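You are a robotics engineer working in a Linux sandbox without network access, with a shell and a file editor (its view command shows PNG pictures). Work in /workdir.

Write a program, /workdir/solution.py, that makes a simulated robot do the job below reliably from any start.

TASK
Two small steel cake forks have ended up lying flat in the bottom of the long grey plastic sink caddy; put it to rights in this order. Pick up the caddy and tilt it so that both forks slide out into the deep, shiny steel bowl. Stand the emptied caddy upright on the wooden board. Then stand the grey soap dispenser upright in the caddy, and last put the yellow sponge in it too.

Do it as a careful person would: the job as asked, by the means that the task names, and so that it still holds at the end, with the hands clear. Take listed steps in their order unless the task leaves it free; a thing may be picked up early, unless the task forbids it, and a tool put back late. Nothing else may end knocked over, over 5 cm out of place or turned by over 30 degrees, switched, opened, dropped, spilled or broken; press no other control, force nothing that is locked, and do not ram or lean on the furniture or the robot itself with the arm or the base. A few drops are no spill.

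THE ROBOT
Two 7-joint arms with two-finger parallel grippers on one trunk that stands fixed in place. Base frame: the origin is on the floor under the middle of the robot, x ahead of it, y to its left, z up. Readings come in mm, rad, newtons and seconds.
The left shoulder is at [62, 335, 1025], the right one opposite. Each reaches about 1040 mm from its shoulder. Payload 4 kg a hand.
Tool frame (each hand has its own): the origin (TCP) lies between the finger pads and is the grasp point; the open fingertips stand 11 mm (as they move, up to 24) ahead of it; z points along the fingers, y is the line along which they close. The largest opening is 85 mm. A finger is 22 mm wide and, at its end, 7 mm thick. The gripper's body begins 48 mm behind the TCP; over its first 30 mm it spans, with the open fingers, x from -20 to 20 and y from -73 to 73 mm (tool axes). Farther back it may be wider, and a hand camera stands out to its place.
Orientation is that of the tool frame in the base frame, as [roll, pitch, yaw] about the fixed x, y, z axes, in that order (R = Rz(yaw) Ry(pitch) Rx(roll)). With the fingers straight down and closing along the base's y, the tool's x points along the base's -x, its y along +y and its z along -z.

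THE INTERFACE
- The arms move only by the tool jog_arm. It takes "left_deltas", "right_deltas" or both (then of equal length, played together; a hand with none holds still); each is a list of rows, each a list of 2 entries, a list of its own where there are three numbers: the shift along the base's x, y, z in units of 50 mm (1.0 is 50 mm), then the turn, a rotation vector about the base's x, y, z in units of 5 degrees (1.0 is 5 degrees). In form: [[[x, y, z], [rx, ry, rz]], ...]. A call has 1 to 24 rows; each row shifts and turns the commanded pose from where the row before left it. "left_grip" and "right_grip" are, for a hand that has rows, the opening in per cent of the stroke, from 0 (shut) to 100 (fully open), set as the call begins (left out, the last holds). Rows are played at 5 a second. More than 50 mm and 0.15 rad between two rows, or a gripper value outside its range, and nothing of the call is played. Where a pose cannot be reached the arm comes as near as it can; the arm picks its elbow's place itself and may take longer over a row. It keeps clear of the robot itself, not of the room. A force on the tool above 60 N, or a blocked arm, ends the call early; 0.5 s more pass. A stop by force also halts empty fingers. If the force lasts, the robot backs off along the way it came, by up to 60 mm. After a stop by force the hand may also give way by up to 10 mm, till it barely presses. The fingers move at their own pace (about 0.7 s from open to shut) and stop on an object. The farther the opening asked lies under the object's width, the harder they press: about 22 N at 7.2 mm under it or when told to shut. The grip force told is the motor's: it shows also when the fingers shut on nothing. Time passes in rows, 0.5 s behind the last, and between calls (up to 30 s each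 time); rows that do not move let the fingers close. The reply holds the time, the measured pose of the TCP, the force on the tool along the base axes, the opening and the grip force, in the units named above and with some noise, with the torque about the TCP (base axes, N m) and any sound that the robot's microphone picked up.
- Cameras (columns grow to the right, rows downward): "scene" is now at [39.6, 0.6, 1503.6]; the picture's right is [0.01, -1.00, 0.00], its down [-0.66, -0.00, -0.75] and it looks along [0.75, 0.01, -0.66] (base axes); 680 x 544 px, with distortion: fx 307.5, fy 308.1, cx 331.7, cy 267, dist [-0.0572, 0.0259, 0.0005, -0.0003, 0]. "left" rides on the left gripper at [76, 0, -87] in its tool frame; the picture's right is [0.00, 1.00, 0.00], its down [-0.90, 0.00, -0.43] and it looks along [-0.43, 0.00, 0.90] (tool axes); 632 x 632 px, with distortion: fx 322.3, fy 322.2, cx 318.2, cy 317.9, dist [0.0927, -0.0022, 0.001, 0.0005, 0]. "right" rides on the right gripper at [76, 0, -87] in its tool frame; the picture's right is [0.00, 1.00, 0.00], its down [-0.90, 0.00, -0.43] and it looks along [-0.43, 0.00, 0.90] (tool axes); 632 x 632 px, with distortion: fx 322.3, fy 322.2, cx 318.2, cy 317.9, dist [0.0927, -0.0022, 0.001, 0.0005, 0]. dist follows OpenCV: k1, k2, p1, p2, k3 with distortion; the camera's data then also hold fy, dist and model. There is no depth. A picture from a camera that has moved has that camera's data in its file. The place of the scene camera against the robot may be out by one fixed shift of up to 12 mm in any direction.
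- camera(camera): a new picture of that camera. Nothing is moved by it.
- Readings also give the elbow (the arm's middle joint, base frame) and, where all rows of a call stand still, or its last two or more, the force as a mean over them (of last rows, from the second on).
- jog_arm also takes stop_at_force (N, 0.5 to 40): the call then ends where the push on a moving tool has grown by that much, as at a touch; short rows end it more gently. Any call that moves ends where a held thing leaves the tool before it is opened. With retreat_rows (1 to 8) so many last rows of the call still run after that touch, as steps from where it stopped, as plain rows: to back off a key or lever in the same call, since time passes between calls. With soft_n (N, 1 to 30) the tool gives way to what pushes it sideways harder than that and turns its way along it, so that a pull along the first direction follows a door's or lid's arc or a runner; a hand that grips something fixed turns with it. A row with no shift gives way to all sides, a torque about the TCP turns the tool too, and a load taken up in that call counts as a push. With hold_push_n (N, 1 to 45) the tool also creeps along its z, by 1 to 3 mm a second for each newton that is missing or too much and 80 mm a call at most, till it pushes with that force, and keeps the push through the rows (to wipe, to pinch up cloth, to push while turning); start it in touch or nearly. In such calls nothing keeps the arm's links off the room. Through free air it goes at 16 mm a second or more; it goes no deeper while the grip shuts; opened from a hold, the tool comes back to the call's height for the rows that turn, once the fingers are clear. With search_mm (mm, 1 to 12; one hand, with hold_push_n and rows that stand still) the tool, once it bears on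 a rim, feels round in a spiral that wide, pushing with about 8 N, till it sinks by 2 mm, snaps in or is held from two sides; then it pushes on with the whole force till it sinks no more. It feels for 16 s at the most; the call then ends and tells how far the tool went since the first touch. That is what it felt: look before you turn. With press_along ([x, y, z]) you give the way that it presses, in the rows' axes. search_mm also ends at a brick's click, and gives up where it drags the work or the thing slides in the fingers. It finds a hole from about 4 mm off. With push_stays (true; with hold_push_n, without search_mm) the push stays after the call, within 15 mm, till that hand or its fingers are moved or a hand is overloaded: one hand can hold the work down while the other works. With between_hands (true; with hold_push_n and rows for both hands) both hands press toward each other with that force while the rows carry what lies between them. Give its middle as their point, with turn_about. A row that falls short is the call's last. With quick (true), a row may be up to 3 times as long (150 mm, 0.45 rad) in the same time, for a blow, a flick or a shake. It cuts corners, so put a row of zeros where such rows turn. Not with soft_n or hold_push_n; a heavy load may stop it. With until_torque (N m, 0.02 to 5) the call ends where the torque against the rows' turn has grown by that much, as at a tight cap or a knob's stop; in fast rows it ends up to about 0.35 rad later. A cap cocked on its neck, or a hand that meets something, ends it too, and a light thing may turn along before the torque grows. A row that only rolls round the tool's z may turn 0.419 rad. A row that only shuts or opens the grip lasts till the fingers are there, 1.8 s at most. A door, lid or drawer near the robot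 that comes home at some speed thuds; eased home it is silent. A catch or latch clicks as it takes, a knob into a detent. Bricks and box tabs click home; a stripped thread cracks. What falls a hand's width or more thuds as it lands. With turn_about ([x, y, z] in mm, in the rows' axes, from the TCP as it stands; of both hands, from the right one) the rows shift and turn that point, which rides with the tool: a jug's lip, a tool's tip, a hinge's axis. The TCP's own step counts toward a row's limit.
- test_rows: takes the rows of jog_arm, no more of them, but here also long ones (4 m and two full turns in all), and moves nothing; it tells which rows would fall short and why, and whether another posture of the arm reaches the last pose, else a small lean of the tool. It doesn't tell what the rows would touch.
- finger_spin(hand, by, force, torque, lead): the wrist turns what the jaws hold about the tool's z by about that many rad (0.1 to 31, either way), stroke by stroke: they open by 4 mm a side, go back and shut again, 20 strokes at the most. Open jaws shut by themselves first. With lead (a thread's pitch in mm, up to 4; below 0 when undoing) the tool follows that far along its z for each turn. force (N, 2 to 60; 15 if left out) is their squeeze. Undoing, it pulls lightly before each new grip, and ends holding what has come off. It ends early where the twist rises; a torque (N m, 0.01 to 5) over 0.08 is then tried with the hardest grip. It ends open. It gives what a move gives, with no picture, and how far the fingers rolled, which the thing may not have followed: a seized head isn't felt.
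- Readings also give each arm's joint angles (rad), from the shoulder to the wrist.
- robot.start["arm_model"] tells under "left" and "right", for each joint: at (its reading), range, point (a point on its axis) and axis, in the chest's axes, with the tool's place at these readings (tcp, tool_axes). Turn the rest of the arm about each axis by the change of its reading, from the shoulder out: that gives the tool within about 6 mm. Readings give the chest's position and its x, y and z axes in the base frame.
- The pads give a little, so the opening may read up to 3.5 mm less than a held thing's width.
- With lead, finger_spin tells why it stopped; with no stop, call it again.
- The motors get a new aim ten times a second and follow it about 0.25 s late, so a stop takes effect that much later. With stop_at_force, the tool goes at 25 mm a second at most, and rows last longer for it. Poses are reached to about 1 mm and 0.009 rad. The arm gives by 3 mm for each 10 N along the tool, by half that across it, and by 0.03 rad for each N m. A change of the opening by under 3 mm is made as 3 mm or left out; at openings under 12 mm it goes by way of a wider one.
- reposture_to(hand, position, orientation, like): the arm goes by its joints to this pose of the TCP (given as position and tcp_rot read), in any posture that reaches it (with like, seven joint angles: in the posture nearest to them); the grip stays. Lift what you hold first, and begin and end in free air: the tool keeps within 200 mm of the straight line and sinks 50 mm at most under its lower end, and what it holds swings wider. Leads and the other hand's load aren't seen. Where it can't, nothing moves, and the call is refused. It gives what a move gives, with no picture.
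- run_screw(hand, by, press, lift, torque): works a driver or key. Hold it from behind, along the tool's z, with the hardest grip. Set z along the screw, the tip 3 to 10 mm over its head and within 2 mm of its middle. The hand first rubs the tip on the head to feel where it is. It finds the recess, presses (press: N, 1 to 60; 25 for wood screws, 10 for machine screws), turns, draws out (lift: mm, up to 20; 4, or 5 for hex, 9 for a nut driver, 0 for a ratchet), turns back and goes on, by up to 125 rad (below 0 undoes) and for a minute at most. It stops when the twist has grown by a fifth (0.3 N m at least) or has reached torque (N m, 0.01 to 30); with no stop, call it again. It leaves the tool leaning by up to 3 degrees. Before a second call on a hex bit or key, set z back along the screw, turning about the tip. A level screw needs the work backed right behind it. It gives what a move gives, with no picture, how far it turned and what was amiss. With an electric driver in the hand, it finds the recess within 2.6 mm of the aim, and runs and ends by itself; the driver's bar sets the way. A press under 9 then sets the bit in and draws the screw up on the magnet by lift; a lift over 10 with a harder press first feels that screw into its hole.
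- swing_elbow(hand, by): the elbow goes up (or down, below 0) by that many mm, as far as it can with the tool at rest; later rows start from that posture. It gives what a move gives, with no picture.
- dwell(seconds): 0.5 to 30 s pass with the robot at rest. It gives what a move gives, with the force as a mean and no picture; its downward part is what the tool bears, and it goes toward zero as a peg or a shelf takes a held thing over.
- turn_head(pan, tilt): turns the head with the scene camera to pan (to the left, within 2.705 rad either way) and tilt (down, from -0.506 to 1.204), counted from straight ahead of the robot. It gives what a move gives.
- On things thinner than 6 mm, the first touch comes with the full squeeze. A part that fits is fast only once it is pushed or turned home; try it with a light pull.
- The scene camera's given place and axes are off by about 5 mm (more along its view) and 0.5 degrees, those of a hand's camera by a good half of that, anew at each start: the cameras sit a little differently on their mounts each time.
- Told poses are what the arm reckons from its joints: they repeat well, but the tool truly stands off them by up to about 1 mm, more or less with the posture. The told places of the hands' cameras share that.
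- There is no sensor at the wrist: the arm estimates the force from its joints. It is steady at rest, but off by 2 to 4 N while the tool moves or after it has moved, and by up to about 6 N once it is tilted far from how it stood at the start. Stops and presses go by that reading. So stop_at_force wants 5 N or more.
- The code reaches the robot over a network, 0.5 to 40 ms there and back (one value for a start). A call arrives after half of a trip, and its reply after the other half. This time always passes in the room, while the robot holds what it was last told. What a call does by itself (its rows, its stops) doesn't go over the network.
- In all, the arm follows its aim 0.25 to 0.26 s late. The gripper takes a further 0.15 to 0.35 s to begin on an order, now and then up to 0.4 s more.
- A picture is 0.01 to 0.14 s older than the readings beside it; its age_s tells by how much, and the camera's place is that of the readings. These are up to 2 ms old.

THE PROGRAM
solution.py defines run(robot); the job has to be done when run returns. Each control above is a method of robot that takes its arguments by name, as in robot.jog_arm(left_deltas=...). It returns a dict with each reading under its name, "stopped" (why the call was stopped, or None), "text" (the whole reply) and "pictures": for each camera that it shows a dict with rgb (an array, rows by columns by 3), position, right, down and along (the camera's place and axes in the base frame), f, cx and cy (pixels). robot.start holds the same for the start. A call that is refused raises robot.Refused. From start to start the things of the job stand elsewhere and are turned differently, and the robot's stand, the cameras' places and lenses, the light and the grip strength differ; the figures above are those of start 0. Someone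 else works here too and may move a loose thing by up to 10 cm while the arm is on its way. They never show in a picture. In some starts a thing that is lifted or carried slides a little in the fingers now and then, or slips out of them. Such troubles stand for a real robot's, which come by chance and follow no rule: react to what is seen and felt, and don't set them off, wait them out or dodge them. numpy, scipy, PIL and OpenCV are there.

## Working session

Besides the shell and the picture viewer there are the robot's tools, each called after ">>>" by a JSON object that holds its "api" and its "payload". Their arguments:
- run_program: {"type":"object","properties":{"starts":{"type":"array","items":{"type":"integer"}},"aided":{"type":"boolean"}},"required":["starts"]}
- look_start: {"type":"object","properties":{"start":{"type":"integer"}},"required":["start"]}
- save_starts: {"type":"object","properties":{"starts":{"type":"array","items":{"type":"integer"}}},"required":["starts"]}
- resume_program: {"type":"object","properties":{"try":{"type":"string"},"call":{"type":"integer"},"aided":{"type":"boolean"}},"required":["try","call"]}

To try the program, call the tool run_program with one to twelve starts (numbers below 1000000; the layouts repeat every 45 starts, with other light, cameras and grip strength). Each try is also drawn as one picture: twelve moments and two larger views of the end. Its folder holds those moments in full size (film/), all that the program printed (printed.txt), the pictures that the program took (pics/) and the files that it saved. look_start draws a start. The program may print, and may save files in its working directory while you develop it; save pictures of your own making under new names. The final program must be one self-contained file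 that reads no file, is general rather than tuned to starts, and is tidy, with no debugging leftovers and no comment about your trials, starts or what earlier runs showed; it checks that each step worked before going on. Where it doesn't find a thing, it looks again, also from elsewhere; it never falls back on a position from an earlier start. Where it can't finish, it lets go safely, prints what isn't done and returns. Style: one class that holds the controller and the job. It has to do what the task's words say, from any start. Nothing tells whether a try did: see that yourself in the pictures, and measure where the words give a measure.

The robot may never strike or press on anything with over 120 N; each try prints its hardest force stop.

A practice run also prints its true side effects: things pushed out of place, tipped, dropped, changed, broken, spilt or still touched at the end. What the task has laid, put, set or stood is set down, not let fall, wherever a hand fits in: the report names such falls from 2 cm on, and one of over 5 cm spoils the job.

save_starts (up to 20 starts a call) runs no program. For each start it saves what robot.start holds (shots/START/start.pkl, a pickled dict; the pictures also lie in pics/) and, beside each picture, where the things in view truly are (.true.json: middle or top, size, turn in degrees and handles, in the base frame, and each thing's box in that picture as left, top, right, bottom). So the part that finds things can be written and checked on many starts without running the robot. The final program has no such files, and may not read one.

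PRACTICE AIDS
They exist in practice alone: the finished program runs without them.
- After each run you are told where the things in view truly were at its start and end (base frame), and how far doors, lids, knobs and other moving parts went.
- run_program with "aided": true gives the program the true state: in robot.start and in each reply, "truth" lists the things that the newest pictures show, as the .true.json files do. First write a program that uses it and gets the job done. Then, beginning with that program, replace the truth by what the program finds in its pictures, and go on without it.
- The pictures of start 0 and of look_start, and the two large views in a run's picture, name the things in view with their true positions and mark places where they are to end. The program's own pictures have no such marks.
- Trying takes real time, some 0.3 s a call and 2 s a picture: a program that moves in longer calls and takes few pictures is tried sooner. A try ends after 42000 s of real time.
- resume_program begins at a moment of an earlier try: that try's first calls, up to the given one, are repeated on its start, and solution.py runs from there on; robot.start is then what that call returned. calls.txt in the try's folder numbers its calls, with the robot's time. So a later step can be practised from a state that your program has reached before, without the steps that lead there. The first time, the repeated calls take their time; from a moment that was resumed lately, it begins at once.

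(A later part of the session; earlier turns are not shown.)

```bash
cd /workdir && cat src/05_view.py
```

```text
# ------------------------------------------------------------------------------------ pictures

def ring(length, width, corner, z, x=0.0):
    """Points round a level rectangle with rounded corners."""
    quarter, step = combinations(range(4), range(5))
    angle, middle = np.radians(90 * quarter + 22.5 * step), np.radians(90 * quarter + 45)
    return np.c_[x + np.sign(np.cos(middle)) * (length / 2 - corner) + corner * np.cos(angle),
                 np.sign(np.sin(middle)) * (width / 2 - corner) + corner * np.sin(angle), 0 * angle + z]


def marks(a, b, faces, outward, look, spacing):
    """Marks along an edge: place, direction, its two faces, outward, length and how it looks."""
    length = np.linalg.norm(b - a)
    count = int(np.ceil(length / spacing - 1e-6))
    return [np.r_[a + (b - a) * (k + 0.5) / count, (b - a) / length, *faces, outward, length / count,
                  LOOKS[look]] for k in range(count)]


def hull_marks(hull, look, spacing):
    """Marks on a convex part's edges; they show where one of their two faces is turned away."""
    normals, rows = hull.equations[:, :3], []
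    for face, corner in itertools.product(range(len(normals)), range(3)):
        other = hull.neighbors[face, corner]
        if other > face and normals[face] @ normals[other] < 0.9995:
            a, b = hull.points[np.delete(hull.simplices[face], corner)]
            rows += marks(a, b, normals[[face, other]], normals[face] + normals[other], look, spacing)
    return rows


def line_marks(points, look, spacing):
    """Marks on a line that shows from all sides; seen from above, its inner side is on its left."""
    up = np.array([0.01, 0.0, 1.0])
    return [row for a, b in zip(points, points[1:])
            for row in marks(a, b, (up, -up), np.cross(b - a, up), look, spacing)]


def hull_of(rings):
    return spatial.ConvexHull(np.concatenate([ring(*size) for size in rings]))


@functools.cache
def hulls_of(name):
    return [hull_of(rings) for _, *rings in PARTS[name]]


@functools.cache
def faces_of(name):
    return [np.unique(hull.equations.round(4) + 0.0, axis=0) for hull in hulls_of(name)]


@functools.cache
def marks_of(name):
    """The marks by which a thing, the pads, the sink or the sink with the counter's edge is known."""
    if name == "pads":
        return np.array([row for side in (-1, 1) for row in line_marks(np.array(PAD) * (1, side, 1), "any", 3)])
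    if name in ("sink", "room"):
        turn = np.radians(np.arange(0, 361, 7.5))
        rows = line_marks(np.c_[SINK[0] + SINK[2] * np.cos(turn), SINK[1] + SINK[2] * np.sin(turn),
                                0 * turn + COUNTER], "dark", 30)
        if name == "room":
            rows += line_marks(np.array([(4, 750, COUNTER), (4, -8, COUNTER), (-650, -8, COUNTER)]), "light", 25)
        return np.array(rows)
    rows = [row for hull, (look, *_) in zip(hulls_of(name), PARTS[name])
            for row in hull_marks(hull, look, 4 + np.ptp(hull.points) / 12)]
    if name in RIMS:
        look, size = RIMS[name]
        rows += line_marks(ring(*size)[np.r_[0:20, 0]], look, 20)
    return np.array(rows)


def placed(rows, place):
    """Marks as they lie when their thing stands at a place."""
    rows = rows.copy()
    rows[:, :15] = (rows[:, :15].reshape(-1, 5, 3) @ place[:3, :3].T).reshape(-1, 15)
    rows[:, :3] += place[:3, 3]
    return rows


def project(view, points):
    """Pixels of points; those that are behind the camera or far aside fall outside the picture."""
    x, y, z = np.moveaxis((points - view.frame[:3, 3]) @ view.frame[:3, :3], -1, 0)
    ahead = z > 0.5 * np.hypot(x, y) + 1
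    x, y = x / np.where(ahead, z, 1e4), y / np.where(ahead, z, 1e4)
    k1, k2, p1, p2, k3 = view.distortion
    r2 = x * x + y * y
    scale = 1 + r2 * (k1 + r2 * (k2 + r2 * k3)) + 2 * (p1 * y + p2 * x)
    pixels = np.stack([x * scale + p2 * r2, y * scale + p1 * r2], -1) * view.focus + view.middle
    return np.where(ahead[..., None], pixels, -9).astype(np.float32)


def sample(view, points):
    """Brightness, blueness, greenness and visibility at points, each shaped like the points."""
    pixels = project(view, points).reshape(-1, 2)
    padded = np.pad(pixels, ((0, -len(pixels) % 256 + 256), (0, 0))).reshape(-1, 256, 2)
    values = cv2.remap(view.layers, padded, None, cv2.INTER_LINEAR).reshape(-1, 4)[:len(pixels)]
    return values.T.reshape(4, *points.shape[:-1])


def make_view(picture, centres, radii):
    """A picture as layers of brightness and colour, blanked where spheres round the robot hide it."""
    frame = pose(picture["position"])
    frame[:3, :3] = np.transpose([picture["right"], picture["down"], picture["along"]])
    view = types.SimpleNamespace(frame=frame, distortion=np.array(picture["dist"], float),
                                 focus=(picture["f"], picture["fy"]), middle=(picture["cx"], picture["cy"]))
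    height, width = picture["rgb"].shape[:2]
    grid = np.mgrid[1.5:height:4, 1.5:width:4][::-1]
    flat = cv2.undistortPoints(((grid.reshape(2, -1).T - view.middle) / view.focus)[:, None],
                               np.eye(3), view.distortion)[:, 0]
    rays = np.c_[flat, np.ones(len(flat))] / np.sqrt(1 + (flat ** 2).sum(1, keepdims=True))
    centres = apply(inverse(frame), centres)
    tangent = (centres ** 2).sum(1) - radii ** 2
    hidden = (rays @ centres[tangent > 0].T > np.sqrt(tangent[tangent > 0])).any(1)
    hidden = cv2.dilate(hidden.reshape(grid.shape[1:]).astype(np.float32), np.ones((3, 3)))
    red, green, blue = np.moveaxis(np.log(cv2.GaussianBlur(picture["rgb"].astype(np.float32), (0, 0), 0.6) + 8), -1, 0)
    hues = cv2.GaussianBlur(np.dstack([blue - red, green - (red + blue) / 2]), (0, 0), 0.9)
    view.layers = np.dstack([(red + green + blue) / 3, hues, 1 - cv2.resize(hidden, (width, height))])
    return view


def hides(name, place, eye, points):
    """Whether a thing stands between an eye and each point; one can look into the open caddy."""
    eye, ways = apply(inverse(place), [eye])[0], (points - eye) @ place[:3, :3]
    hidden = np.zeros(len(points), bool)
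    for planes in faces_of(name):
        rate = ways @ planes[:, :3].T + 1e-9
        meets = (2.0 - planes[:, :3] @ eye - planes[:, 3]) / rate
        entries = np.where(rate < 0, meets, -np.inf)
        entry, leave = entries.max(1), np.where(rate > 0, meets, np.inf).min(1)
        from_top = (planes[entries.argmax(1), 2] > 0.99) & (name == "caddy")
        hidden |= (0 < entry) & (entry < leave) & (np.where(from_top, leave, entry) < 0.99)
    return hidden


def outline(view, rows, places, others=()):
    """The marks that show at each of some places, unless one of the other things hides them."""
    eye = view.frame[:3, 3]
    eyes = apply(inverse(places), [eye])[:, 0]
    first, second = (eyes @ rows[:, k:k + 3].T - (rows[:, :3] * rows[:, k:k + 3]).sum(1) for k in (6, 9))
    index, row = np.nonzero(first * second < 0)
    rows, turns = rows[row], places[index, :3, :3]
    sight = eyes[index] - rows[:, :3]
    distance = np.linalg.norm(sight, axis=1)
    outward = np.cross(rows[:, 3:6], sight) / distance[:, None]
    share = np.linalg.norm(outward, axis=1) + 1e-9
    outward *= (np.sign((outward * rows[:, 12:15]).sum(1)) / share)[:, None]
    points, along, outward = (np.einsum("nij,nj->ni", turns, own) for own in (rows[:, :3], rows[:, 3:6], outward))
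    points += places[index, :3, 3]
    clear = np.ones(len(points), bool)
    for name, place in others:
        clear &= ~hides(name, place, eye, points)
    return types.SimpleNamespace(
        index=index, points=points, along=along / share.clip(0.4)[:, None], outward=outward, clear=clear,
        pixel=distance / view.focus[0], length=rows[:, 15] * share, looks=rows[:, 16:].T)


def fits_colour(looks, blue, green):
    off = np.maximum(np.abs(blue - looks[0]) / looks[1], np.abs(green - looks[2]) / looks[3])
    return (3 - 3 * off).clip(0, 1)


def evidence(view, line, offsets, span):
    """How much the picture looks like the expected edge at offsets (k, s) outward of an outline's
    marks, comparing what lies span mm to either side; and whether it shows there at all."""
    span = np.maximum(span, 1.5 * line.pixel)[:, None, None]
    middles = line.points[:, None] + line.outward[:, None] * offsets[..., None]
    across, along = line.outward[:, None] * span, line.along[:, None] * span
    corners = np.array([[sample(view, middles + a * across + b * along) for b in (-1, 1)] for a in (-1, 1)])
    looks, inside = line.looks[..., None], corners[0].mean(0)
    layers = np.stack([corners[:, :, 0] / 0.1, corners[:, :, 1] / looks[4] + corners[:, :, 2] / looks[5]], 2)
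    step, drift = (layers[0] - layers[1]).mean(0), (layers[:, 0] - layers[:, 1]).mean(0)
    bright, hue = step / np.sqrt(step ** 2 + (2 * drift) ** 2 + 1)
    value = looks[6] * hue + looks[7] * bright + looks[8] * np.abs(bright)
    shown = (corners[:, :, 3].min((0, 1)) > 0.99) & line.clear[:, None]
    return value * fits_colour(looks, inside[1], inside[2]) * shown, shown


def tally(views, rows, places, span, play=(0,), others=()):
    """For each of some places: how much of its outline the views bear out, how much of it shows in
    them, and how long it is; edges may be off by play mm."""
    sums = np.zeros((3, len(places)))
    for view in views:
        line = outline(view, rows, places, others)
        value, shown = evidence(view, line, np.array([play], float), span)
        weight = line.length / line.pixel.clip(1) * shown.all(1)
        sums += [np.bincount(line.index, part, len(places))
                 for part in (weight * value.max(1), weight, line.length / len(views))]
    return sums


def agreement(views, rows, places, span, play=(0,), others=()):
    """How well the views bear out each of some places, from 0 to 1."""
    good, seen, whole = tally(views, rows, places, span, play, others)
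    return good / (seen + 0.1 * whole + 1e-9)


def shortlist(views, rows, places, others):
    """The few of many places that the views bear out best."""
    parts = np.array_split(places, len(places) // 3000 + 1)
    scores = np.concatenate([agreement(views, rows[::3], part, 6, (0,)) for part in parts])
    places = places[np.argsort(-scores)[:300]]
    scores = agreement(views, rows, places, 4, (-3, 3), others)
    return list(places[distinct(apply(places, [(0, 0, 0), (0, 0, 60)]).reshape(-1, 6), scores, 3, 35)])


def moved(place, pivot, steps):
    """A place after each of some steps: turns (rad) and shifts (mm) in the axes of a pivot."""
    moves = pose(steps[..., 3:])
    moves[..., :3, :3] = Rotation.from_rotvec(steps[..., :3]).as_matrix()
    return pivot @ moves @ inverse(pivot) @ place


def refine(views, rows, start, pivot, freedom, reaches=(14, 10, 7, 5, 4, 3), others=()):
    """Moves a place till its outline lies on the edges in the views.

    freedom tells how far it is likely to be turned and shifted in the pivot's axes; reaches tell
    how far, round by round, the edges are looked for. No view is trusted beyond half a pixel.
    """
    place, state, freedom = start, np.zeros(6), np.array(freedom, float)
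    steps = np.linspace(-1, 1, 15)
    for reach in reaches:
        stiffness, pull = np.eye(6), -state
        for view in views:
            line = outline(view, rows, place[None], others)
            offsets = np.maximum(reach, 2.5 * line.pixel)[:, None] * steps
            value, shown = evidence(view, line, offsets, reach / 5)
            value = value * (1 - 0.3 * steps ** 2)
            share = np.exp(12 * value)
            miss = (share * offsets).sum(1) / share.sum(1)
            weight = value.max(1).clip(0) ** 2 * line.length / line.pixel / 5
            weight *= shown[:, 3:-3].all(1) / (1 + (2 * miss / offsets[:, -1]) ** 2)
            weight /= (1 + weight.sum() / 8) * line.pixel ** 2
            points, outward = apply(inverse(pivot), line.points), line.outward @ pivot[:3, :3]
            slopes = np.c_[np.cross(points, outward), outward] * freedom
            stiffness += slopes.T @ (slopes * weight[:, None])
            pull = pull + slopes.T @ (weight * miss)
        state = state + np.linalg.solve(stiffness, pull)
        place = moved(start, pivot, state * freedom)
    return place


def search(views, rows, start, pivot, freedom, span, others=()):
    """Like refine, for a place whose edges may lie many times span mm off, among other edges."""
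    random, best = np.random.default_rng(0), np.zeros((1, 6))
    for count, spread in ((2400, 1.5), (600, 0.4), (300, 0.15)):
        tries = random.normal(size=(count // len(best), *best.shape)) * spread * np.sign(freedom) + best
        tries = np.r_[best, tries.reshape(-1, 6)]
        good, seen, _ = tally(views, rows, moved(start, pivot, tries * freedom), span, others=others)
        best = tries[np.argsort(1.5 * (tries ** 2).sum(1) + 0.3 * seen - good)[:10]]
    return refine(views, rows, moved(start, pivot, best[0] * freedom), pivot, freedom, (2 * span,) * 3, others)


def distinct(points, scores, count, apart):
    """Indices of the best scores whose points lie at least some way apart."""
    scores, chosen = scores.copy(), []
    while len(chosen) < count and len(scores) and scores.max() > 0:
        chosen.append(scores.argmax())
        scores[np.linalg.norm(points - points[chosen[-1]], axis=1) < apart] = 0
    return chosen
```

```bash
cd /workdir && cat src/10_ctl.py src/30_see.py
```

```text
class CaddyJob:
    """Controller of the two arms and the job that they do."""

    def __init__(self, robot):
        self.robot = robot
        self.state = robot.start
        self.arms = {hand: self.read_arm(hand) for hand in HANDS}
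        self.rests = {}
        self.random = np.random.default_rng(0)
        self.mounts = {camera: pose() for camera in CAMERAS}  # corrections of the cameras' frames
        self.tints = {camera: [] for camera in CAMERAS}  # the counter's colour as each camera sees it
        self.room = None
        self.things = {}
        self.end_costs = (0.0, 0.0)
        self.poured = False
        self.tried = []  # poses of the tool at earlier grasps
        self.held = None  # name, hand and the thing's pose in the tool frame

    # ------------------------------------------------------------------ readings and moves

    def call(self, control, **arguments):
        reply = getattr(self.robot, control)(**arguments)
        if "left_position" in reply:
            self.state = reply
        return reply

    def tool(self, hand):
        roll, pitch, yaw = np.degrees(self.state[hand + "_tcp_rot"])
        return pose(self.state[hand + "_position"], yaw, pitch, roll)

    def joints(self, hand):
        return np.array(self.state[hand + "_joint angles"], float)

    def opening(self, hand):
        return float(np.clip(self.state[hand + "_grip_width"], 0, STROKE))

    @staticmethod
    def rows(start, path, stride, sweep):
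        """Rows that follow a path of poses, each at most stride mm and sweep rad long."""
        path = np.concatenate([start[None], path.reshape(-1, 4, 4)])
        lengths = np.maximum(np.linalg.norm(np.diff(path[:, :3, 3], axis=0), axis=1) / stride,
                             np.linalg.norm(turn_between(path[:-1], path[1:]), axis=1) / sweep)
        fine = np.concatenate([path[:1]] + [glide(a, b, 16) for a, b in zip(path, path[1:])])
        along = np.r_[0, np.cumsum(np.repeat(lengths / 16 + 1e-9, 16))]
        marks = np.linspace(0, along[-1], int(along[-1]) + 2)
        index = np.interp(marks, along, np.arange(len(fine)))
        first = index.astype(int).clip(0, len(fine) - 2)
        share = (index - first)[:, None]
        stops = fine[first]
        stops[:, :3, :3] = Rotation.from_rotvec(
            turn_between(stops, fine[first + 1]) * share).as_matrix() @ stops[:, :3, :3]
        stops[:, :3, 3] += (fine[first + 1] - fine[first])[:, :3, 3] * share
        return np.stack([np.diff(stops[:, :3, 3], axis=0) / 50,
                         np.degrees(turn_between(stops[:-1], stops[1:])) / 5], 1).tolist()

    def follow(self, hand, path, stride=30.0, sweep=0.1, **options):
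        """Moves a hand along a path; tells whether it came to the end."""
        rows = self.rows(self.tool(hand), path, stride, sweep)
        for first in range(0, len(rows), 24):
            reply = self.call("jog_arm", **{hand + "_deltas": rows[first:first + 24]}, **options)
            if reply["stopped"] or "out of reach" in reply["text"]:
                break
        return self.is_at(hand, path.reshape(-1, 4, 4)[-1])

    def is_at(self, hand, goal):
        tool = self.tool(hand)
        return (np.linalg.norm(tool[:3, 3] - goal[:3, 3]) < 5
                and np.linalg.norm(turn_between(tool, goal)) < 0.04)

    def grip(self, hand, opening):
        still = [[[0, 0, 0], [0, 0, 0]]] * 4
        self.call("jog_arm", **{hand + "_deltas": still, hand + "_grip": 100 * opening / STROKE})
        return self.opening(hand)

    # -------------------------------------------------------------------------- kinematics

    def read_arm(self, hand):
        model = self.robot.start["arm_model"][hand]
        chest = pose(self.robot.start["chest position"])
        chest[:3, :3] = np.transpose(self.robot.start["chest axes"])
        tool = pose(model["tcp"])
        tool[:3, :3] = Rotation.from_matrix(np.transpose(model["tool_axes"])).as_matrix()
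        axes = np.array(model["axis"]) @ chest[:3, :3].T
        axes /= np.linalg.norm(axes, axis=1, keepdims=True)
        return {"at": np.array(model["at"]), "range": np.array(model["range"]), "axes": axes,
                "cross": np.cross(np.eye(3), axes[:, None]), "tool": chest @ tool,
                "points": apply(chest, model["point"])}

    def forward(self, hand, q):
        """Tool poses, joint places and joint axes for the postures q (n, 7)."""
        arm = self.arms[hand]
        frame = np.tile(np.eye(4), (len(q), 1, 1))
        step = frame.copy()
        points, axes = [], []
        for angle, point, axis, cross in zip((q - arm["at"]).T[..., None, None],
                                             arm["points"], arm["axes"], arm["cross"]):
            points.append(frame[:, :3, :3] @ point + frame[:, :3, 3])
            axes.append(frame[:, :3, :3] @ axis)
            turn = np.eye(3) + np.sin(angle) * cross + (1 - np.cos(angle)) * (cross @ cross)
            step[:, :3, :3], step[:, :3, 3] = turn, point - turn @ point
            frame = frame @ step
        return frame @ arm["tool"], np.stack(points, 1), np.stack(axes, 1)

    def solve(self, hand, q, goals, rounds):
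        """Postures near q that reach the goals, and by how many mm each misses."""
        low, high = self.arms[hand]["range"].T
        for turn in range(rounds + 1):
            tools, points, axes = self.forward(hand, q)
            error = np.c_[(goals - tools)[:, :3, 3] / 400, turn_between(tools, goals)]
            if turn == rounds:
                return q, 400 * np.linalg.norm(error, axis=1)
            moves = np.concatenate([np.cross(axes, tools[:, None, :3, 3] - points) / 400, axes], 2)
            gram = moves.swapaxes(1, 2) @ moves + 1e-3 * np.eye(6)
            change = (moves @ np.linalg.solve(gram, error[..., None]))[..., 0]
            change *= 0.5 / np.abs(change).max(1, keepdims=True).clip(0.5)
            q = (q + change).clip(low, high)

    def postures(self, hand, goals):
        """Several elbow-up postures for each goal: the goals' indices and the postures."""
        arm = self.arms[hand]
        shoulder = arm["points"][1]
        wrists = backed(goals, WRIST)[:, :3, 3] - shoulder
        within = np.flatnonzero(np.linalg.norm(wrists, axis=1) < FULL_REACH)
        bearing = np.arctan2(wrists[within, 1], wrists[within, 0]) * arm["axes"][0, 2]
        swivel, flip = combinations((-0.8, 0, 0.8), (-1, 1))
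        seeds = np.zeros((len(within), len(flip), 7))
        seeds[..., 0] = bearing[:, None] + swivel
        seeds[..., 1], seeds[..., 2], seeds[..., 3] = 0.5, swivel * self.handedness(hand), 1.3
        seeds[..., 5] = 0.7 * flip
        index = np.repeat(within, len(flip))
        if not len(index):
            return index, np.zeros((0, 7))
        q = seeds.reshape(-1, 7)
        for _ in range(3):
            tools, _, axes = self.forward(hand, q)
            spin = (turn_between(tools, goals[index]) * axes[:, 6]).sum(1)
            q[:, 6] = (q[:, 6] + spin + np.pi) % (2 * np.pi) - np.pi
            q, miss = self.solve(hand, q, goals[index], 6)
        return index[miss < 1], q[miss < 1]

    def handedness(self, hand):
        arm = self.arms[hand]
        upper_arm = arm["points"][3] - arm["points"][1]
        return -np.sign(arm["axes"][0, 2] * (arm["axes"][2] @ upper_arm))

    def body(self, hand, q, opening):
        """Centres (n, k, 3) and radii of spheres that cover an arm from above its shoulder on."""
        tools, points, _ = self.forward(hand, q)
        shoulder, elbow, wrist = points[:, 1:2], points[:, 3:4], points[:, 5:6]
        upper = shoulder + (elbow - shoulder) * np.linspace(0.45, 1, 5)[:, None]
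        fore = elbow + (wrist - elbow) * np.linspace(0.2, 0.8, 4)[:, None]
        spheres = hand_spheres(opening)
        return (np.concatenate([upper, fore, apply(tools, spheres[:, :3])], 1),
                np.r_[[58.0] * 5, [52.0] * 4, spheres[:, 3]])


    # ------------------------------------------------------------------------------ seeing

    def snap(self, camera):
        """A new view by one of the cameras."""
        picture = self.call("camera", camera=camera)["pictures"][camera]
        self.robot.note(self, camera)
        return self.view_of(camera, picture)

    def view_of(self, camera, picture):
        """A picture with the arms blanked out and with the counter's colour taken as neutral."""
        centres, radii = zip(*(self.body(hand, self.joints(hand)[None], self.opening(hand)) for hand in HANDS))
        view = make_view(picture, np.concatenate(centres, 1)[0], np.concatenate(radii) + 4)
        view.camera, view.frame = camera, view.frame @ self.mounts[camera]
        view.tool = self.tool(camera) if camera in HANDS else None
        if self.room is not None and not self.held:
            _, blue, green, shown = sample(view, self.free_spots(25))
            self.tints[camera] += list(np.c_[blue, green][shown > 0.99])
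        if self.tints[camera]:
            view.layers[..., 1:3] -= np.median(self.tints[camera], axis=0)
        return view

    def free_spots(self, step):
        """Points on the counter that none of the fittings takes up."""
        spots = combinations(np.arange(-750, 580, step), np.arange(-570, 800, step), (COUNTER,)).T
        spots = spots[on_counter(spots, 0)]
        gaps = clearance(spots[:, None] + (0, 0, 20), np.zeros(1), blocks(pose(), FITTINGS))
        return apply(self.room, spots[gaps > 0])

    def find_room(self, view):
        """The kitchen's frame, from the sink and the counter's edge in a view, or None."""
        sink, rows = pose((-SINK[0], -SINK[1], 0)), marks_of("room")
        middles = combinations(range(150, 1100, 12), range(-900, 900, 12), (0,)).T
        scores = agreement([view], marks_of("sink"), pose(middles) @ sink, 6, (-4, 4))
        rooms = pose(middles[distinct(middles, scores, 150, 13), None], np.arange(0, 360, 1.5)) @ sink
        stands = inverse(rooms)[..., :3, 3]
        rooms = rooms[(stands[..., 0] < -100) & (stands[..., 1] > 100)]
        scores = agreement([view], rows, rooms, 6, (-5, 5))
        rooms = np.array([refine([view], rows, room, room, (0, 0, 0.05, 30, 30, 0))
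                          for room in rooms[distinct(rooms[:, :3, 3], scores, 5, 25)]])
        scores = agreement([view], rows, rooms, 3, (-4, 0, 4))
        return rooms[scores.argmax()] if scores.max() > 0.45 else None

    def remount(self, views, move):
        """Corrects a camera's frame and its views, in which everything showed moved by that much."""
        change = inverse(move)
        self.mounts[views[0].camera] = self.mounts[views[0].camera] @ change
        for view in views:
            view.frame = view.frame @ change

    def calibrate_hand(self, views):
        """Measures how a hand's camera sits, by the open fingers in its views."""
        bare = [copy.copy(view) for view in views]
        for view in bare:
            view.frame, view.layers = pose(), np.maximum(view.layers, np.float32((-9, -9, -9, 1)))
        pads = placed(marks_of("pads"), inverse(views[0].frame) @ views[0].tool)
        self.remount(views, search(bare, pads, pose(), pose(), (0.004, 0.004, 0.004, 2.5, 2.5, 3.7), 0.7))

    def calibrate_head(self, view):
        """Measures how the head's camera sits, by all that the hands' cameras have found."""
        known = {**self.things, "room": self.room}
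        rows = np.concatenate([placed(marks_of(name), place) for name, place in known.items()])
        move = search([view], rows, pose(), view.frame, (0.008, 0.008, 0.008, 8, 8, 10), 3)
        self.remount([view], inverse(view.frame) @ move @ view.frame)

    def resting_spots(self, name):
        """Points on the counter, the board and the caddy's floor where there is room for a thing."""
        spots = self.free_spots(10)
        for support, size, height in (("board", BOARD[:2], BOARD[2]), ("caddy", CADDY_INSIDE, CADDY_WALL)):
            if support in self.things and name in HOLDS and name != support:
                over = np.abs(apply(inverse(self.things[support]), spots)[:, :2]) < np.array(size) / 2
                spots[over.all(1), 2] = self.things[support][2, 3] + height
        for other in {"caddy", "bowl"} & set(self.things) if name in ("dispenser", "sponge") else ():
            spots = spots[clearance(spots[:, None] + (0, 0, 30), np.zeros(1), solid(other, self.things[other])) > 10]
        return spots

    def guesses(self, name, views):
        """For each way in which a thing can lie, its likely places, going by its colour alone."""
        spots = self.resting_spots(name)
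        for height, yaws, lie in LIES[name]:
            points = spots[:, None] + combinations((-10, 10), (-10, 10), (height,)).T
            _, blue, green, shown = np.stack([sample(view, points) for view in views], 1)
            fit = fits_colour(LOOKS[PARTS[name][0][0]], blue, green) * (shown > 0.99)
            fit = fit.sum((0, 2)) / ((shown > 0.99).sum((0, 2)) + 1)
            likely = np.argsort(-fit)[:12000 // len(yaws)]
            yield (pose(spots[likely[fit[likely] > 0.3], None], yaws) @ pose(*lie)).reshape(-1, 4, 4)

    def find(self, name, views, prior=None):
        """A thing's place as the views show it, or None; prior is where it was seen last."""
        rows, others = marks_of(name), [thing for thing in self.things.items() if thing[0] != name]
        places = []
        for guesses in self.guesses(name, views):
            for place in shortlist(views, rows, guesses, others) if len(guesses) else ():
                tipped = tilt_of(place) > 20
                freedom = (0.1 * tipped, 0.1 * tipped, 0.3, 20, 20, 3 * tipped)
                for reaches in ((14, 10, 7), (7, 5, 4, 3)):
                    if name == "dispenser":
                        spun = place @ pose(yaw=np.arange(0, 360, 10))
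                        place = spun[agreement(views, rows, spun, 3, (-2, 2), others).argmax()]
                    place = refine(views, rows, place, pose(place[:3, 3]), freedom, reaches, others)
                places.append(place)
        if prior is not None:
            freedom = (0, 0, 0.15 if name == "dispenser" else 0.02, 3, 3, 0)
            places.append(refine(views, rows, prior, pose(prior[:3, 3]), freedom, (8, 6, 4, 3), others))
        if not places:
            return None
        scores = agreement(views, rows, np.array(places), 2.5, (-1.5, 1.5), others)
        scores -= 0.06 * (tilt_of(np.array(places)) > 20)
        if prior is not None:
            scores[-1] += 0.05
        self.dbg = np.array(places), scores
        place = places[scores.argmax()]
        if prior is not None:
            place = place @ pose(yaw=ALIKE[name] * np.round(yaw_of(inverse(place) @ prior) / ALIKE[name]))
        return place if scores.max() > FOUND[name] else None

    def measure_load(self, views):
        """The held thing's pose in the tool frame; it can slide and turn between the pads."""
        name, hand, grip = self.held
        tool, rows = self.tool(hand), marks_of(name)
        if name == "dispenser":  # its pump blocks the view of the hand that holds it
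            views = [view for view in views if view.camera != hand]
        places = np.array([tool @ grip] * 2)
        places[1] = search(views, rows, places[0], tool, (0.01, 0.07, 0.01, 10, 1, 10), 2.5)
        good, seen, _ = tally(views, rows, places, 2.5, (-1.5, 1.5))
        self.dbg = places, good, seen
        gain = np.diff(good - 0.3 * seen)[0]
        return inverse(tool) @ places[int(gain > 5 + 0.05 * seen[0])]

    def sees_forks(self, place, view):
        """Whether something narrow, bright and less blue than the caddy shows on its floor."""
        floor = apply(place, combinations(range(-88, 89), range(-32, 33), (CADDY_WALL + 1,)).T)
        bright, blue, _, shown = sample(view, floor).reshape(4, 177, 65)
        shown = (shown > 0.99) & ~hides("caddy", place, view.frame[:3, 3], floor).reshape(shown.shape)
        ridges = cv2.morphologyEx(np.where(shown, bright, 9).astype(np.float32), cv2.MORPH_TOPHAT, np.ones((17, 17)))
        self.dbg = bright, blue, shown, ridges
        return (shown & (ridges > 0.25) & (blue < 0.1)).sum()
```

```bash
cd /workdir && cat src/20_plan.py
```

```text
    # ---------------------------------------------------------------------------- planning

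    def penalty(self, gap, comfortable):
        """Nothing for a comfortable gap, rising as it narrows, unfit once it is gone.

        A plan that was made before a grasp has to hold after it, so then a little less will do.
        """
        tight = (1 - gap / comfortable).clip(0)
        return np.where(tight > (1.15 if self.held else 1), UNFIT - gap, 10 * tight ** 2 + 12 * tight ** 8)

    def surroundings(self, hand):
        """The blocks of everything that stays put while this hand works."""
        other = HANDS[hand == "left"]
        centres, radii = self.body(other, self.joints(other)[None], self.opening(other))
        bulky = around(centres[0, radii > 14], radii[radii > 14] + 10)
        unseen = UNSEEN if len(self.things) < len(SOLIDS) else ()
        return np.concatenate([blocks(self.room, FITTINGS + unseen), blocks(pose(), [*TRUNK, *bulky])])

    def crowding(self, centres, radii, fixed, near=(), absent=()):
        """The cost of an arm's spheres for coming close to the room or to things.

        They may come as close as they like to the things in near; those in absent are left out.
        """
        worktop, bulky = blocks(self.room, WORKTOP), radii > 10
        cost = self.penalty(clearance(centres[:, bulky], radii[bulky], worktop) - 6, 30)
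        cost += self.penalty(clearance(centres[:, ~bulky], radii[~bulky], worktop) - 1, 3)
        cost += self.penalty(clearance(centres, radii, fixed), 40)
        for name, place in self.things.items():
            if name not in absent:
                gap = clearance(centres, radii, solid(name, place))
                cost += self.penalty(gap + 1, 6) if name in near else self.penalty(gap, 30)
        return cost

    def strain(self, hand, q, opening, fixed, load=None, near=(), absent=()):
        """The cost of postures; load is a carried thing's name and its poses in the tool frame."""
        centres, radii = self.body(hand, q, opening)
        low, high = self.arms[hand]["range"].T
        cost = self.penalty(np.minimum(q - low, high - q).min(1) - 0.04, 0.4)
        cost += self.penalty(q[:, 3] - 0.3, 0.4) + self.penalty(centres[:, 4, 2] - 1120, 120)
        if load:
            spheres = load_spheres(load[0])
            carried = apply(self.forward(hand, q)[0] @ load[1], spheres[:, :3])
            absent = (*absent, load[0])
            cost += self.penalty(clearance(carried, spheres[:, 3], fixed) + 12, 50)
            for name in set(self.things) - {*absent, *near}:
                gap = clearance(carried, spheres[:, 3], solid(name, self.things[name]))
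                cost += self.penalty(gap + 3, 45)
        return cost + self.crowding(centres, radii, fixed, near, absent)

    def trace(self, hand, q, paths, opening, load=None, cost=0.0, **scene):
        """Follows paths (n, t, 4, 4) in thought; gives the last postures and the costs so far."""
        q, total = q.copy(), np.zeros(len(q)) + cost
        fixed = self.surroundings(hand)
        for goals in paths.swapaxes(0, 1):
            live = np.flatnonzero(total < UNFIT)
            if not len(live):
                break
            q[live], miss = self.solve(hand, q[live], goals[live], 3)
            carried = load and (load[0], np.broadcast_to(load[1], (len(q), 4, 4))[live])
            cost = self.strain(hand, q[live], opening, fixed, carried, **scene)
            total[live] += np.where((cost >= UNFIT) | (miss > 3), UNFIT, cost / 5)
        return q, total

    def routes(self, hand, goal):
        """Ways through joint space from here to a posture, the best first."""
        here, opening = self.joints(hand), self.opening(hand)
        low, high = self.arms[hand]["range"].T
        fixed = self.surroundings(hand)
        share = np.linspace(0, 1, 11)[:, None]
        for spread, count in ((0.0, 1), (0.3, 150), (0.6, 400)):
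            middle = self.random.uniform(0.2, 0.8, (count, 1)) * (goal - here) + here
            middle = (middle + spread * self.random.normal(size=(count, 7))).clip(low + 0.1, high - 0.1)
            steps = np.concatenate([here + (middle - here)[:, None] * share,
                                    middle[:, None] + (goal - middle)[:, None] * share], 1)
            costs = self.strain(hand, steps.reshape(-1, 7), opening, fixed).reshape(count, -1)
            easiest = np.maximum(np.minimum.accumulate(costs, axis=1), costs[:, -1:])
            length = np.linalg.norm(np.diff(steps, axis=1), axis=2).sum(1)
            cost = 1.5 * (costs - easiest).max(1) + length + (costs >= UNFIT).sum(1)
            for best in cheapest(cost, 2):
                if spread == 0 and cost[best] - length[best] < 2:
                    yield [goal]
                elif spread:
                    yield [middle[best], goal]

    def travel(self, hand, goal, opening=None):
        """Takes an empty hand through free air to a posture; tells whether it got there."""
        if opening is not None and abs(self.opening(hand) - opening) > 3:
            self.grip(hand, opening)
        for _ in range(3):
            route = next(self.routes(hand, goal), None)
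            if route is None:
                return False
            if all(self.swing(hand, stop) for stop in route):
                return True
        return False

    def swing(self, hand, goal):
        """Goes straight through joint space, in legs so short that the arm takes no other way."""
        here = self.joints(hand)
        legs = int(np.abs(goal - here)[:6].max() / 0.7) + 1
        for stop in np.linspace(here, goal, legs + 1)[1:]:
            tool = self.forward(hand, stop[None])[0][0]
            try:
                reply = self.call("reposture_to", hand=hand, position=tool[:3, 3].tolist(),
                                  orientation=Rotation.from_matrix(tool[:3, :3]).as_euler("xyz").tolist(),
                                  like=stop.tolist())
            except self.robot.Refused:
                return False
            if reply["stopped"]:
                return False
        return np.abs(self.joints(hand) - goal).max() < 0.5

    def go_to_best(self, hands, tools, extra):
        """Takes one of the hands to whichever of some poses is easiest; gives that hand or None."""
        options = []
        for hand in hands:
            index, q = self.postures(hand, tools)
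            if len(index):
                cost = self.strain(hand, q, self.opening(hand), self.surroundings(hand)) + extra[index]
                cost += 0.7 * np.linalg.norm(q - self.joints(hand), axis=1)
                options += [(cost[best], hand, q[best]) for best in cheapest(cost, 3)]
        for _, hand, q in sorted(options, key=lambda option: option[0]):
            if self.travel(hand, q):
                return hand
        return None

    def rest(self, hand):
        """Takes a hand up and aside, open, with its camera facing the work."""
        if hand in self.rests and self.is_at(hand, self.rests[hand]):
            return
        if self.opening(hand) < STROKE - 5:
            self.grip(hand, STROKE)
        x, y, z = combinations((300, 380, 460), (360, 440), (1240, 1300))
        places = np.c_[x, y * (1 if hand == "left" else -1), z]
        dx, dy, dz = (apply(self.room, SURVEY[:1]) - places).T
        lean = np.degrees(np.arctan2(np.hypot(dx, dy), -dz)).clip(None, 50)
        if self.go_to_best([hand], tool_pose(places, np.degrees(np.arctan2(dy, dx)), lean), x / 100):
            self.rests[hand] = self.tool(hand)

    def plan_grasp(self, name, grasps, liking, opening, onward):
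        """Chooses hand, posture and grasp (a tool pose in the thing's frame) for a whole errand.

        onward(hand, postures, tool poses, the thing's poses in the tool) prices what follows.
        """
        options = []
        for hand in HANDS:
            tools = self.things[name] @ grasps
            index, first = self.postures(hand, backed(tools, STANDOFF))
            if not len(index):
                continue
            tools = tools[index]
            q, cost = self.trace(hand, first, glide(backed(tools, STANDOFF), tools, 5), opening,
                                 near=(name,))
            cost += liking[index]
            ranked = cheapest(cost, len(cost))
            kinds = np.c_[index, np.round(q[:, 2] / 0.8), np.sign(q[:, 5]), np.round(q[:, 6] / 3)][ranked]
            keep = ranked[np.sort(np.unique(kinds, axis=0, return_index=True)[1])][:24]
            if len(keep):
                rest = onward(hand, q[keep], tools[keep], grasps[index[keep]])
                options += [(total, hand, first[k], grasps[index[k]])
                            for k, total in zip(keep, cost[keep] + rest) if total < UNFIT]
        return sorted(options, key=lambda option: option[0])

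    def carrying(self, hand, name, tools, grips, ends, floors, long_way, inward):
        """Paths of a tool that take a thing up, across, and to an end that is in the air.

        On its way it swings in toward the shoulder by inward mm, where the arm has more room.
        """
        begins = tools @ grips
        lifted = raised(begins, name, np.maximum(floors, lowest(begins, name)))
        across = glide(lifted, ends, 14, long_way == 1)
        toward = (self.arms[hand]["points"][1] - across[..., :3, 3]) * (1, 1, 0)
        bow = inward[:, None] * np.sin(np.linspace(0, np.pi, 15)[1:])
        across = shifted(across, toward * (bow / np.linalg.norm(toward, axis=-1))[..., None])
        heights = np.linspace(lowest(lifted, name), lowest(ends, name), 15).T[:, 1:]
        places = np.concatenate([begins[:, None], glide(begins, lifted, 3), raised(across, name, heights)], 1)
        angle = np.linalg.norm(turn_between(begins, ends), axis=1)
        effort = 0.7 * np.where(long_way, 2 * np.pi - angle, angle) + inward / 60
        effort += UNFIT * long_way * (angle < 1.8)
        return self.drawn_in(hand, places @ inverse(grips)[:, None])[:, 1:], effort

    def reach(self, hand, tools):
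        """From the shoulder to the wrist, for poses of the tool."""
        return backed(tools, WRIST)[..., :3, 3] - self.arms[hand]["points"][1]

    def drawn_in(self, hand, paths):
        """Paths of a tool, moved toward the shoulder where they stretch the arm between their ends."""
        reach = self.reach(hand, paths)
        ends = np.linalg.norm(reach[:, [0, -1]], axis=-1).T
        most = np.linspace(*ends, paths.shape[1]).T.clip(EASY_REACH)
        share = np.sqrt((most ** 2 - reach[..., 2] ** 2).clip(0) / (reach[..., :2] ** 2).sum(-1))
        return shifted(paths, reach * (1, 1, 0) * (share.clip(None, 1) - 1)[..., None])

    def plan_delivery(self, hand, q, tools, grips, name, goals=None):
        """For each start, the cheapest way to carry a thing to one of the goals and let go.

        Gives the costs and the tool's paths; their last three poses lower the thing.
        """
        width = width_between_pads(name, grips).max()
        wide = width + HOLDS[name].release
        spheres = hand_spheres(wide)
        goals, liking, near = goals or self.goals(name, grips)
        goals = np.broadcast_to(goals, (len(q), *goals.shape[-3:]))
        liking = np.broadcast_to(liking, goals.shape[:2])
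        ends = (goals @ inverse(grips)[:, None]).reshape(-1, 4, 4)
        reach = np.linalg.norm(self.reach(hand, ends), axis=1)
        rough = self.crowding(apply(ends, spheres[:, :3]), spheres[:, 3], self.surroundings(hand),
                              near, (name,))
        rough += self.penalty(FULL_REACH - reach, 90) + self.penalty(reach - 270, 120)
        rough += 0.7 * np.linalg.norm(turn_between(np.repeat(tools, goals.shape[1], 0), ends), axis=1)
        count = min(goals.shape[1], max(6, 48 // len(q)))
        chosen = np.argsort(rough.reshape(len(q), -1) + liking, axis=1)[:, :count]
        start, rank, rise, long_way, inward = combinations(
            range(len(q)), range(count), CARRY_HEIGHTS, (0, 1), (0, 120)).astype(int)
        goal = start, chosen[start, rank]
        above = raised(goals[goal], name, np.maximum(COUNTER + rise, lowest(goals[goal], name) + 75))
        paths, effort = self.carrying(hand, name, tools[start], grips[start], above, COUNTER + rise,
                                      long_way, inward)
        paths = np.concatenate([paths, glide(above, goals[goal], 3) @ inverse(grips)[start, None]], 1)
        load = (name, grips[start])
        q, cost = self.trace(hand, q[start], paths[:, :-3], width, load, cost=effort // UNFIT * UNFIT)
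        q, cost = self.trace(hand, q, paths[:, -3:], width, load, cost, near=near)
        away = glide(paths[:, -1], backed(paths[:, -1], STANDOFF), 5)
        _, cost = self.trace(hand, q, np.concatenate([paths[:, -1:], away], 1), wide, None, cost,
                             near=near, absent=(name,))
        cost += liking[goal] + effort + rise / 100
        best = best_of_each(cost, len(chosen), 1)
        return cost[best], paths[best]

    def pouring_poses(self, heading, tilts, cant=0.0):
        """Poses of the caddy with its lower end over the near side of the bowl's mouth.

        With a cant it also leans sideways by that many degrees.
        """
        bowl = self.things["bowl"][:3, 3]
        hinge = pose(bowl, np.asarray(heading, float)[..., None]) @ pose((-POUR_BACK, 0, 0), roll=cant)
        places = hinge @ pose(pitch=tilts) @ pose((CADDY_WALL - CADDY[0] / 2, 0, -CADDY_WALL))
        return raised(places, "caddy", bowl[2] + BOWL_HEIGHT + POUR_GAP)

    def plan_pour(self, hand, q, tools, grips):
        """For each start, the cheapest way to pour and then to reach the board.

        Gives the costs, the tool's paths to the start of the pour and the pour's headings.
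        """
        starts = len(q)
        start, heading, rise, long_way, inward = combinations(
            range(starts), range(0, 360, 15), (70, BOWL_HEIGHT + 20), (0, 1), (0, 120)).astype(int)
        pours = self.pouring_poses(heading, POUR_TILTS)
        paths, effort = self.carrying(hand, "caddy", tools[start], grips[start], pours[:, 0],
                                      COUNTER + rise, long_way, inward)
        steepest = np.maximum(POUR_TILTS[0], tilt_of(tools @ grips)[start]) + 3
        spills = tilt_of(paths @ grips[start, None]).max(1) > steepest
        paths = np.concatenate([paths, pours[:, 1:] @ inverse(grips)[start, None]], 1)
        too_far = np.linalg.norm(self.reach(hand, paths), axis=-1).max(1) > FULL_REACH
        q, cost = self.trace(hand, q[start], paths, CADDY_WALL, ("caddy", grips[start]),
                             UNFIT * (spills | too_far | (effort >= UNFIT)))
        cost += effort
        keep = best_of_each(cost, starts, max(1, 12 // starts))
        cost[keep] += self.plan_delivery(hand, q[keep], paths[keep, -1], grips[start[keep]], "caddy")[0]
        best = keep[best_of_each(cost[keep], starts, 1)]
        return cost[best], paths[best, :1 - len(POUR_TILTS)], heading[best]

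    def grasps(self, name):
        """Tool poses in a thing's frame by which it can be taken, and a cost for each."""
        if name == "caddy":
            end, side, lean, flipped = combinations((0, 180), (-1, 1), (15, 25, 35, 45), (0, 1))
            angle = np.radians(lean)
            height = CADDY[2] - np.minimum(48 * np.cos(angle) - 20 * np.sin(angle) - 12, 12)
            along = FORK_ROOM - 24 * np.sin(angle) - 11 * np.cos(angle)
            wall = np.array(CADDY[:2]) / 2 - CADDY_WALL / 2 - 1
            turn = pose(yaw=180 * flipped)
            by_side = tool_pose(np.c_[along, side * wall[1], height], 0, lean) @ turn
            by_end = tool_pose(np.c_[0 * side - wall[0], 0 * side, height], 90 * side, lean) @ turn
            liking = 0.04 * np.abs(lean - 30) + 3 * flipped
            return (np.concatenate([pose(yaw=end) @ by_side, pose(yaw=end) @ by_end]),
                    np.r_[liking, liking + 5])
        if name == "dispenser":
            height, heading, lean = combinations((72, 124), range(0, 360, 10), (40, 50, 60, 70, 80))
            return (tool_pose(np.c_[0 * height, 0 * height, height], heading, lean),
                    0.005 * (lean - 65) ** 2 + 30 * (height > 100))
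        side, skew, lean = combinations(range(0, 360, 90), (-15, 0, 15), (-25, -12, 0, 12, 24, 36, 46, 56))
        return tool_pose((0, 0, 30), side + skew, lean), 0.08 * np.abs(lean - 5) + 0.4 * np.abs(skew)

    def goals(self, name, grips):
        """Where a thing may end, a cost for each place, and what the hand comes near there."""
        if name == "caddy":
            yaw = np.arange(0, 360, 15)
            return (self.things["board"] @ pose((0, 0, BOARD[2]), yaw),
                    12 * np.abs(np.sin(np.radians(yaw))), ("board",))
        caddy = self.things["caddy"]
        if name == "dispenser":
            end, yaw = combinations((-1, 1), range(0, 360, 15))
            inward = (-end * np.cos(np.radians(yaw))).clip(0)
            return (caddy @ pose(np.c_[DISPENSER_SEAT * end, 0 * end, 0 * end + CADDY_WALL], yaw),
                    3 * inward + np.where(end > 0, *self.end_costs), ("caddy", "board"))
        end = -np.sign((inverse(caddy) @ self.things["dispenser"])[0, 3])
        along, heading, lean, roll = combinations(
            (30, 40, 50), range(0, 360, 90), (-12, 0, 12, 24, 36), (-10, 0, 10))
        places = caddy @ tool_pose((0, 0, 0), heading, lean) @ pose(roll=roll) @ grips[:, None]
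        middles = apply(caddy, np.c_[along * end, 0 * along, 0 * along])
        places = shifted(places, middles - apply(places, [(0, 0, SPONGE[2] / 2)])[..., 0, :])
        corners = apply(inverse(caddy) @ places, load_spheres(name)[:, :3])
        room = np.min(np.array(CADDY_INSIDE) / 2 - np.abs(corners[..., :2]), axis=(-1, -2)) - 4
        slope = np.degrees(np.arccos(np.abs(places[..., 2, :3]).max(-1).clip(None, 1)))
        return (raised(places, name, caddy[2, 3] + CADDY_WALL + 2),
                0.05 * np.abs(along - 44) + 0.2 * slope + self.penalty(room, 10), ("caddy", "board", "dispenser"))
```

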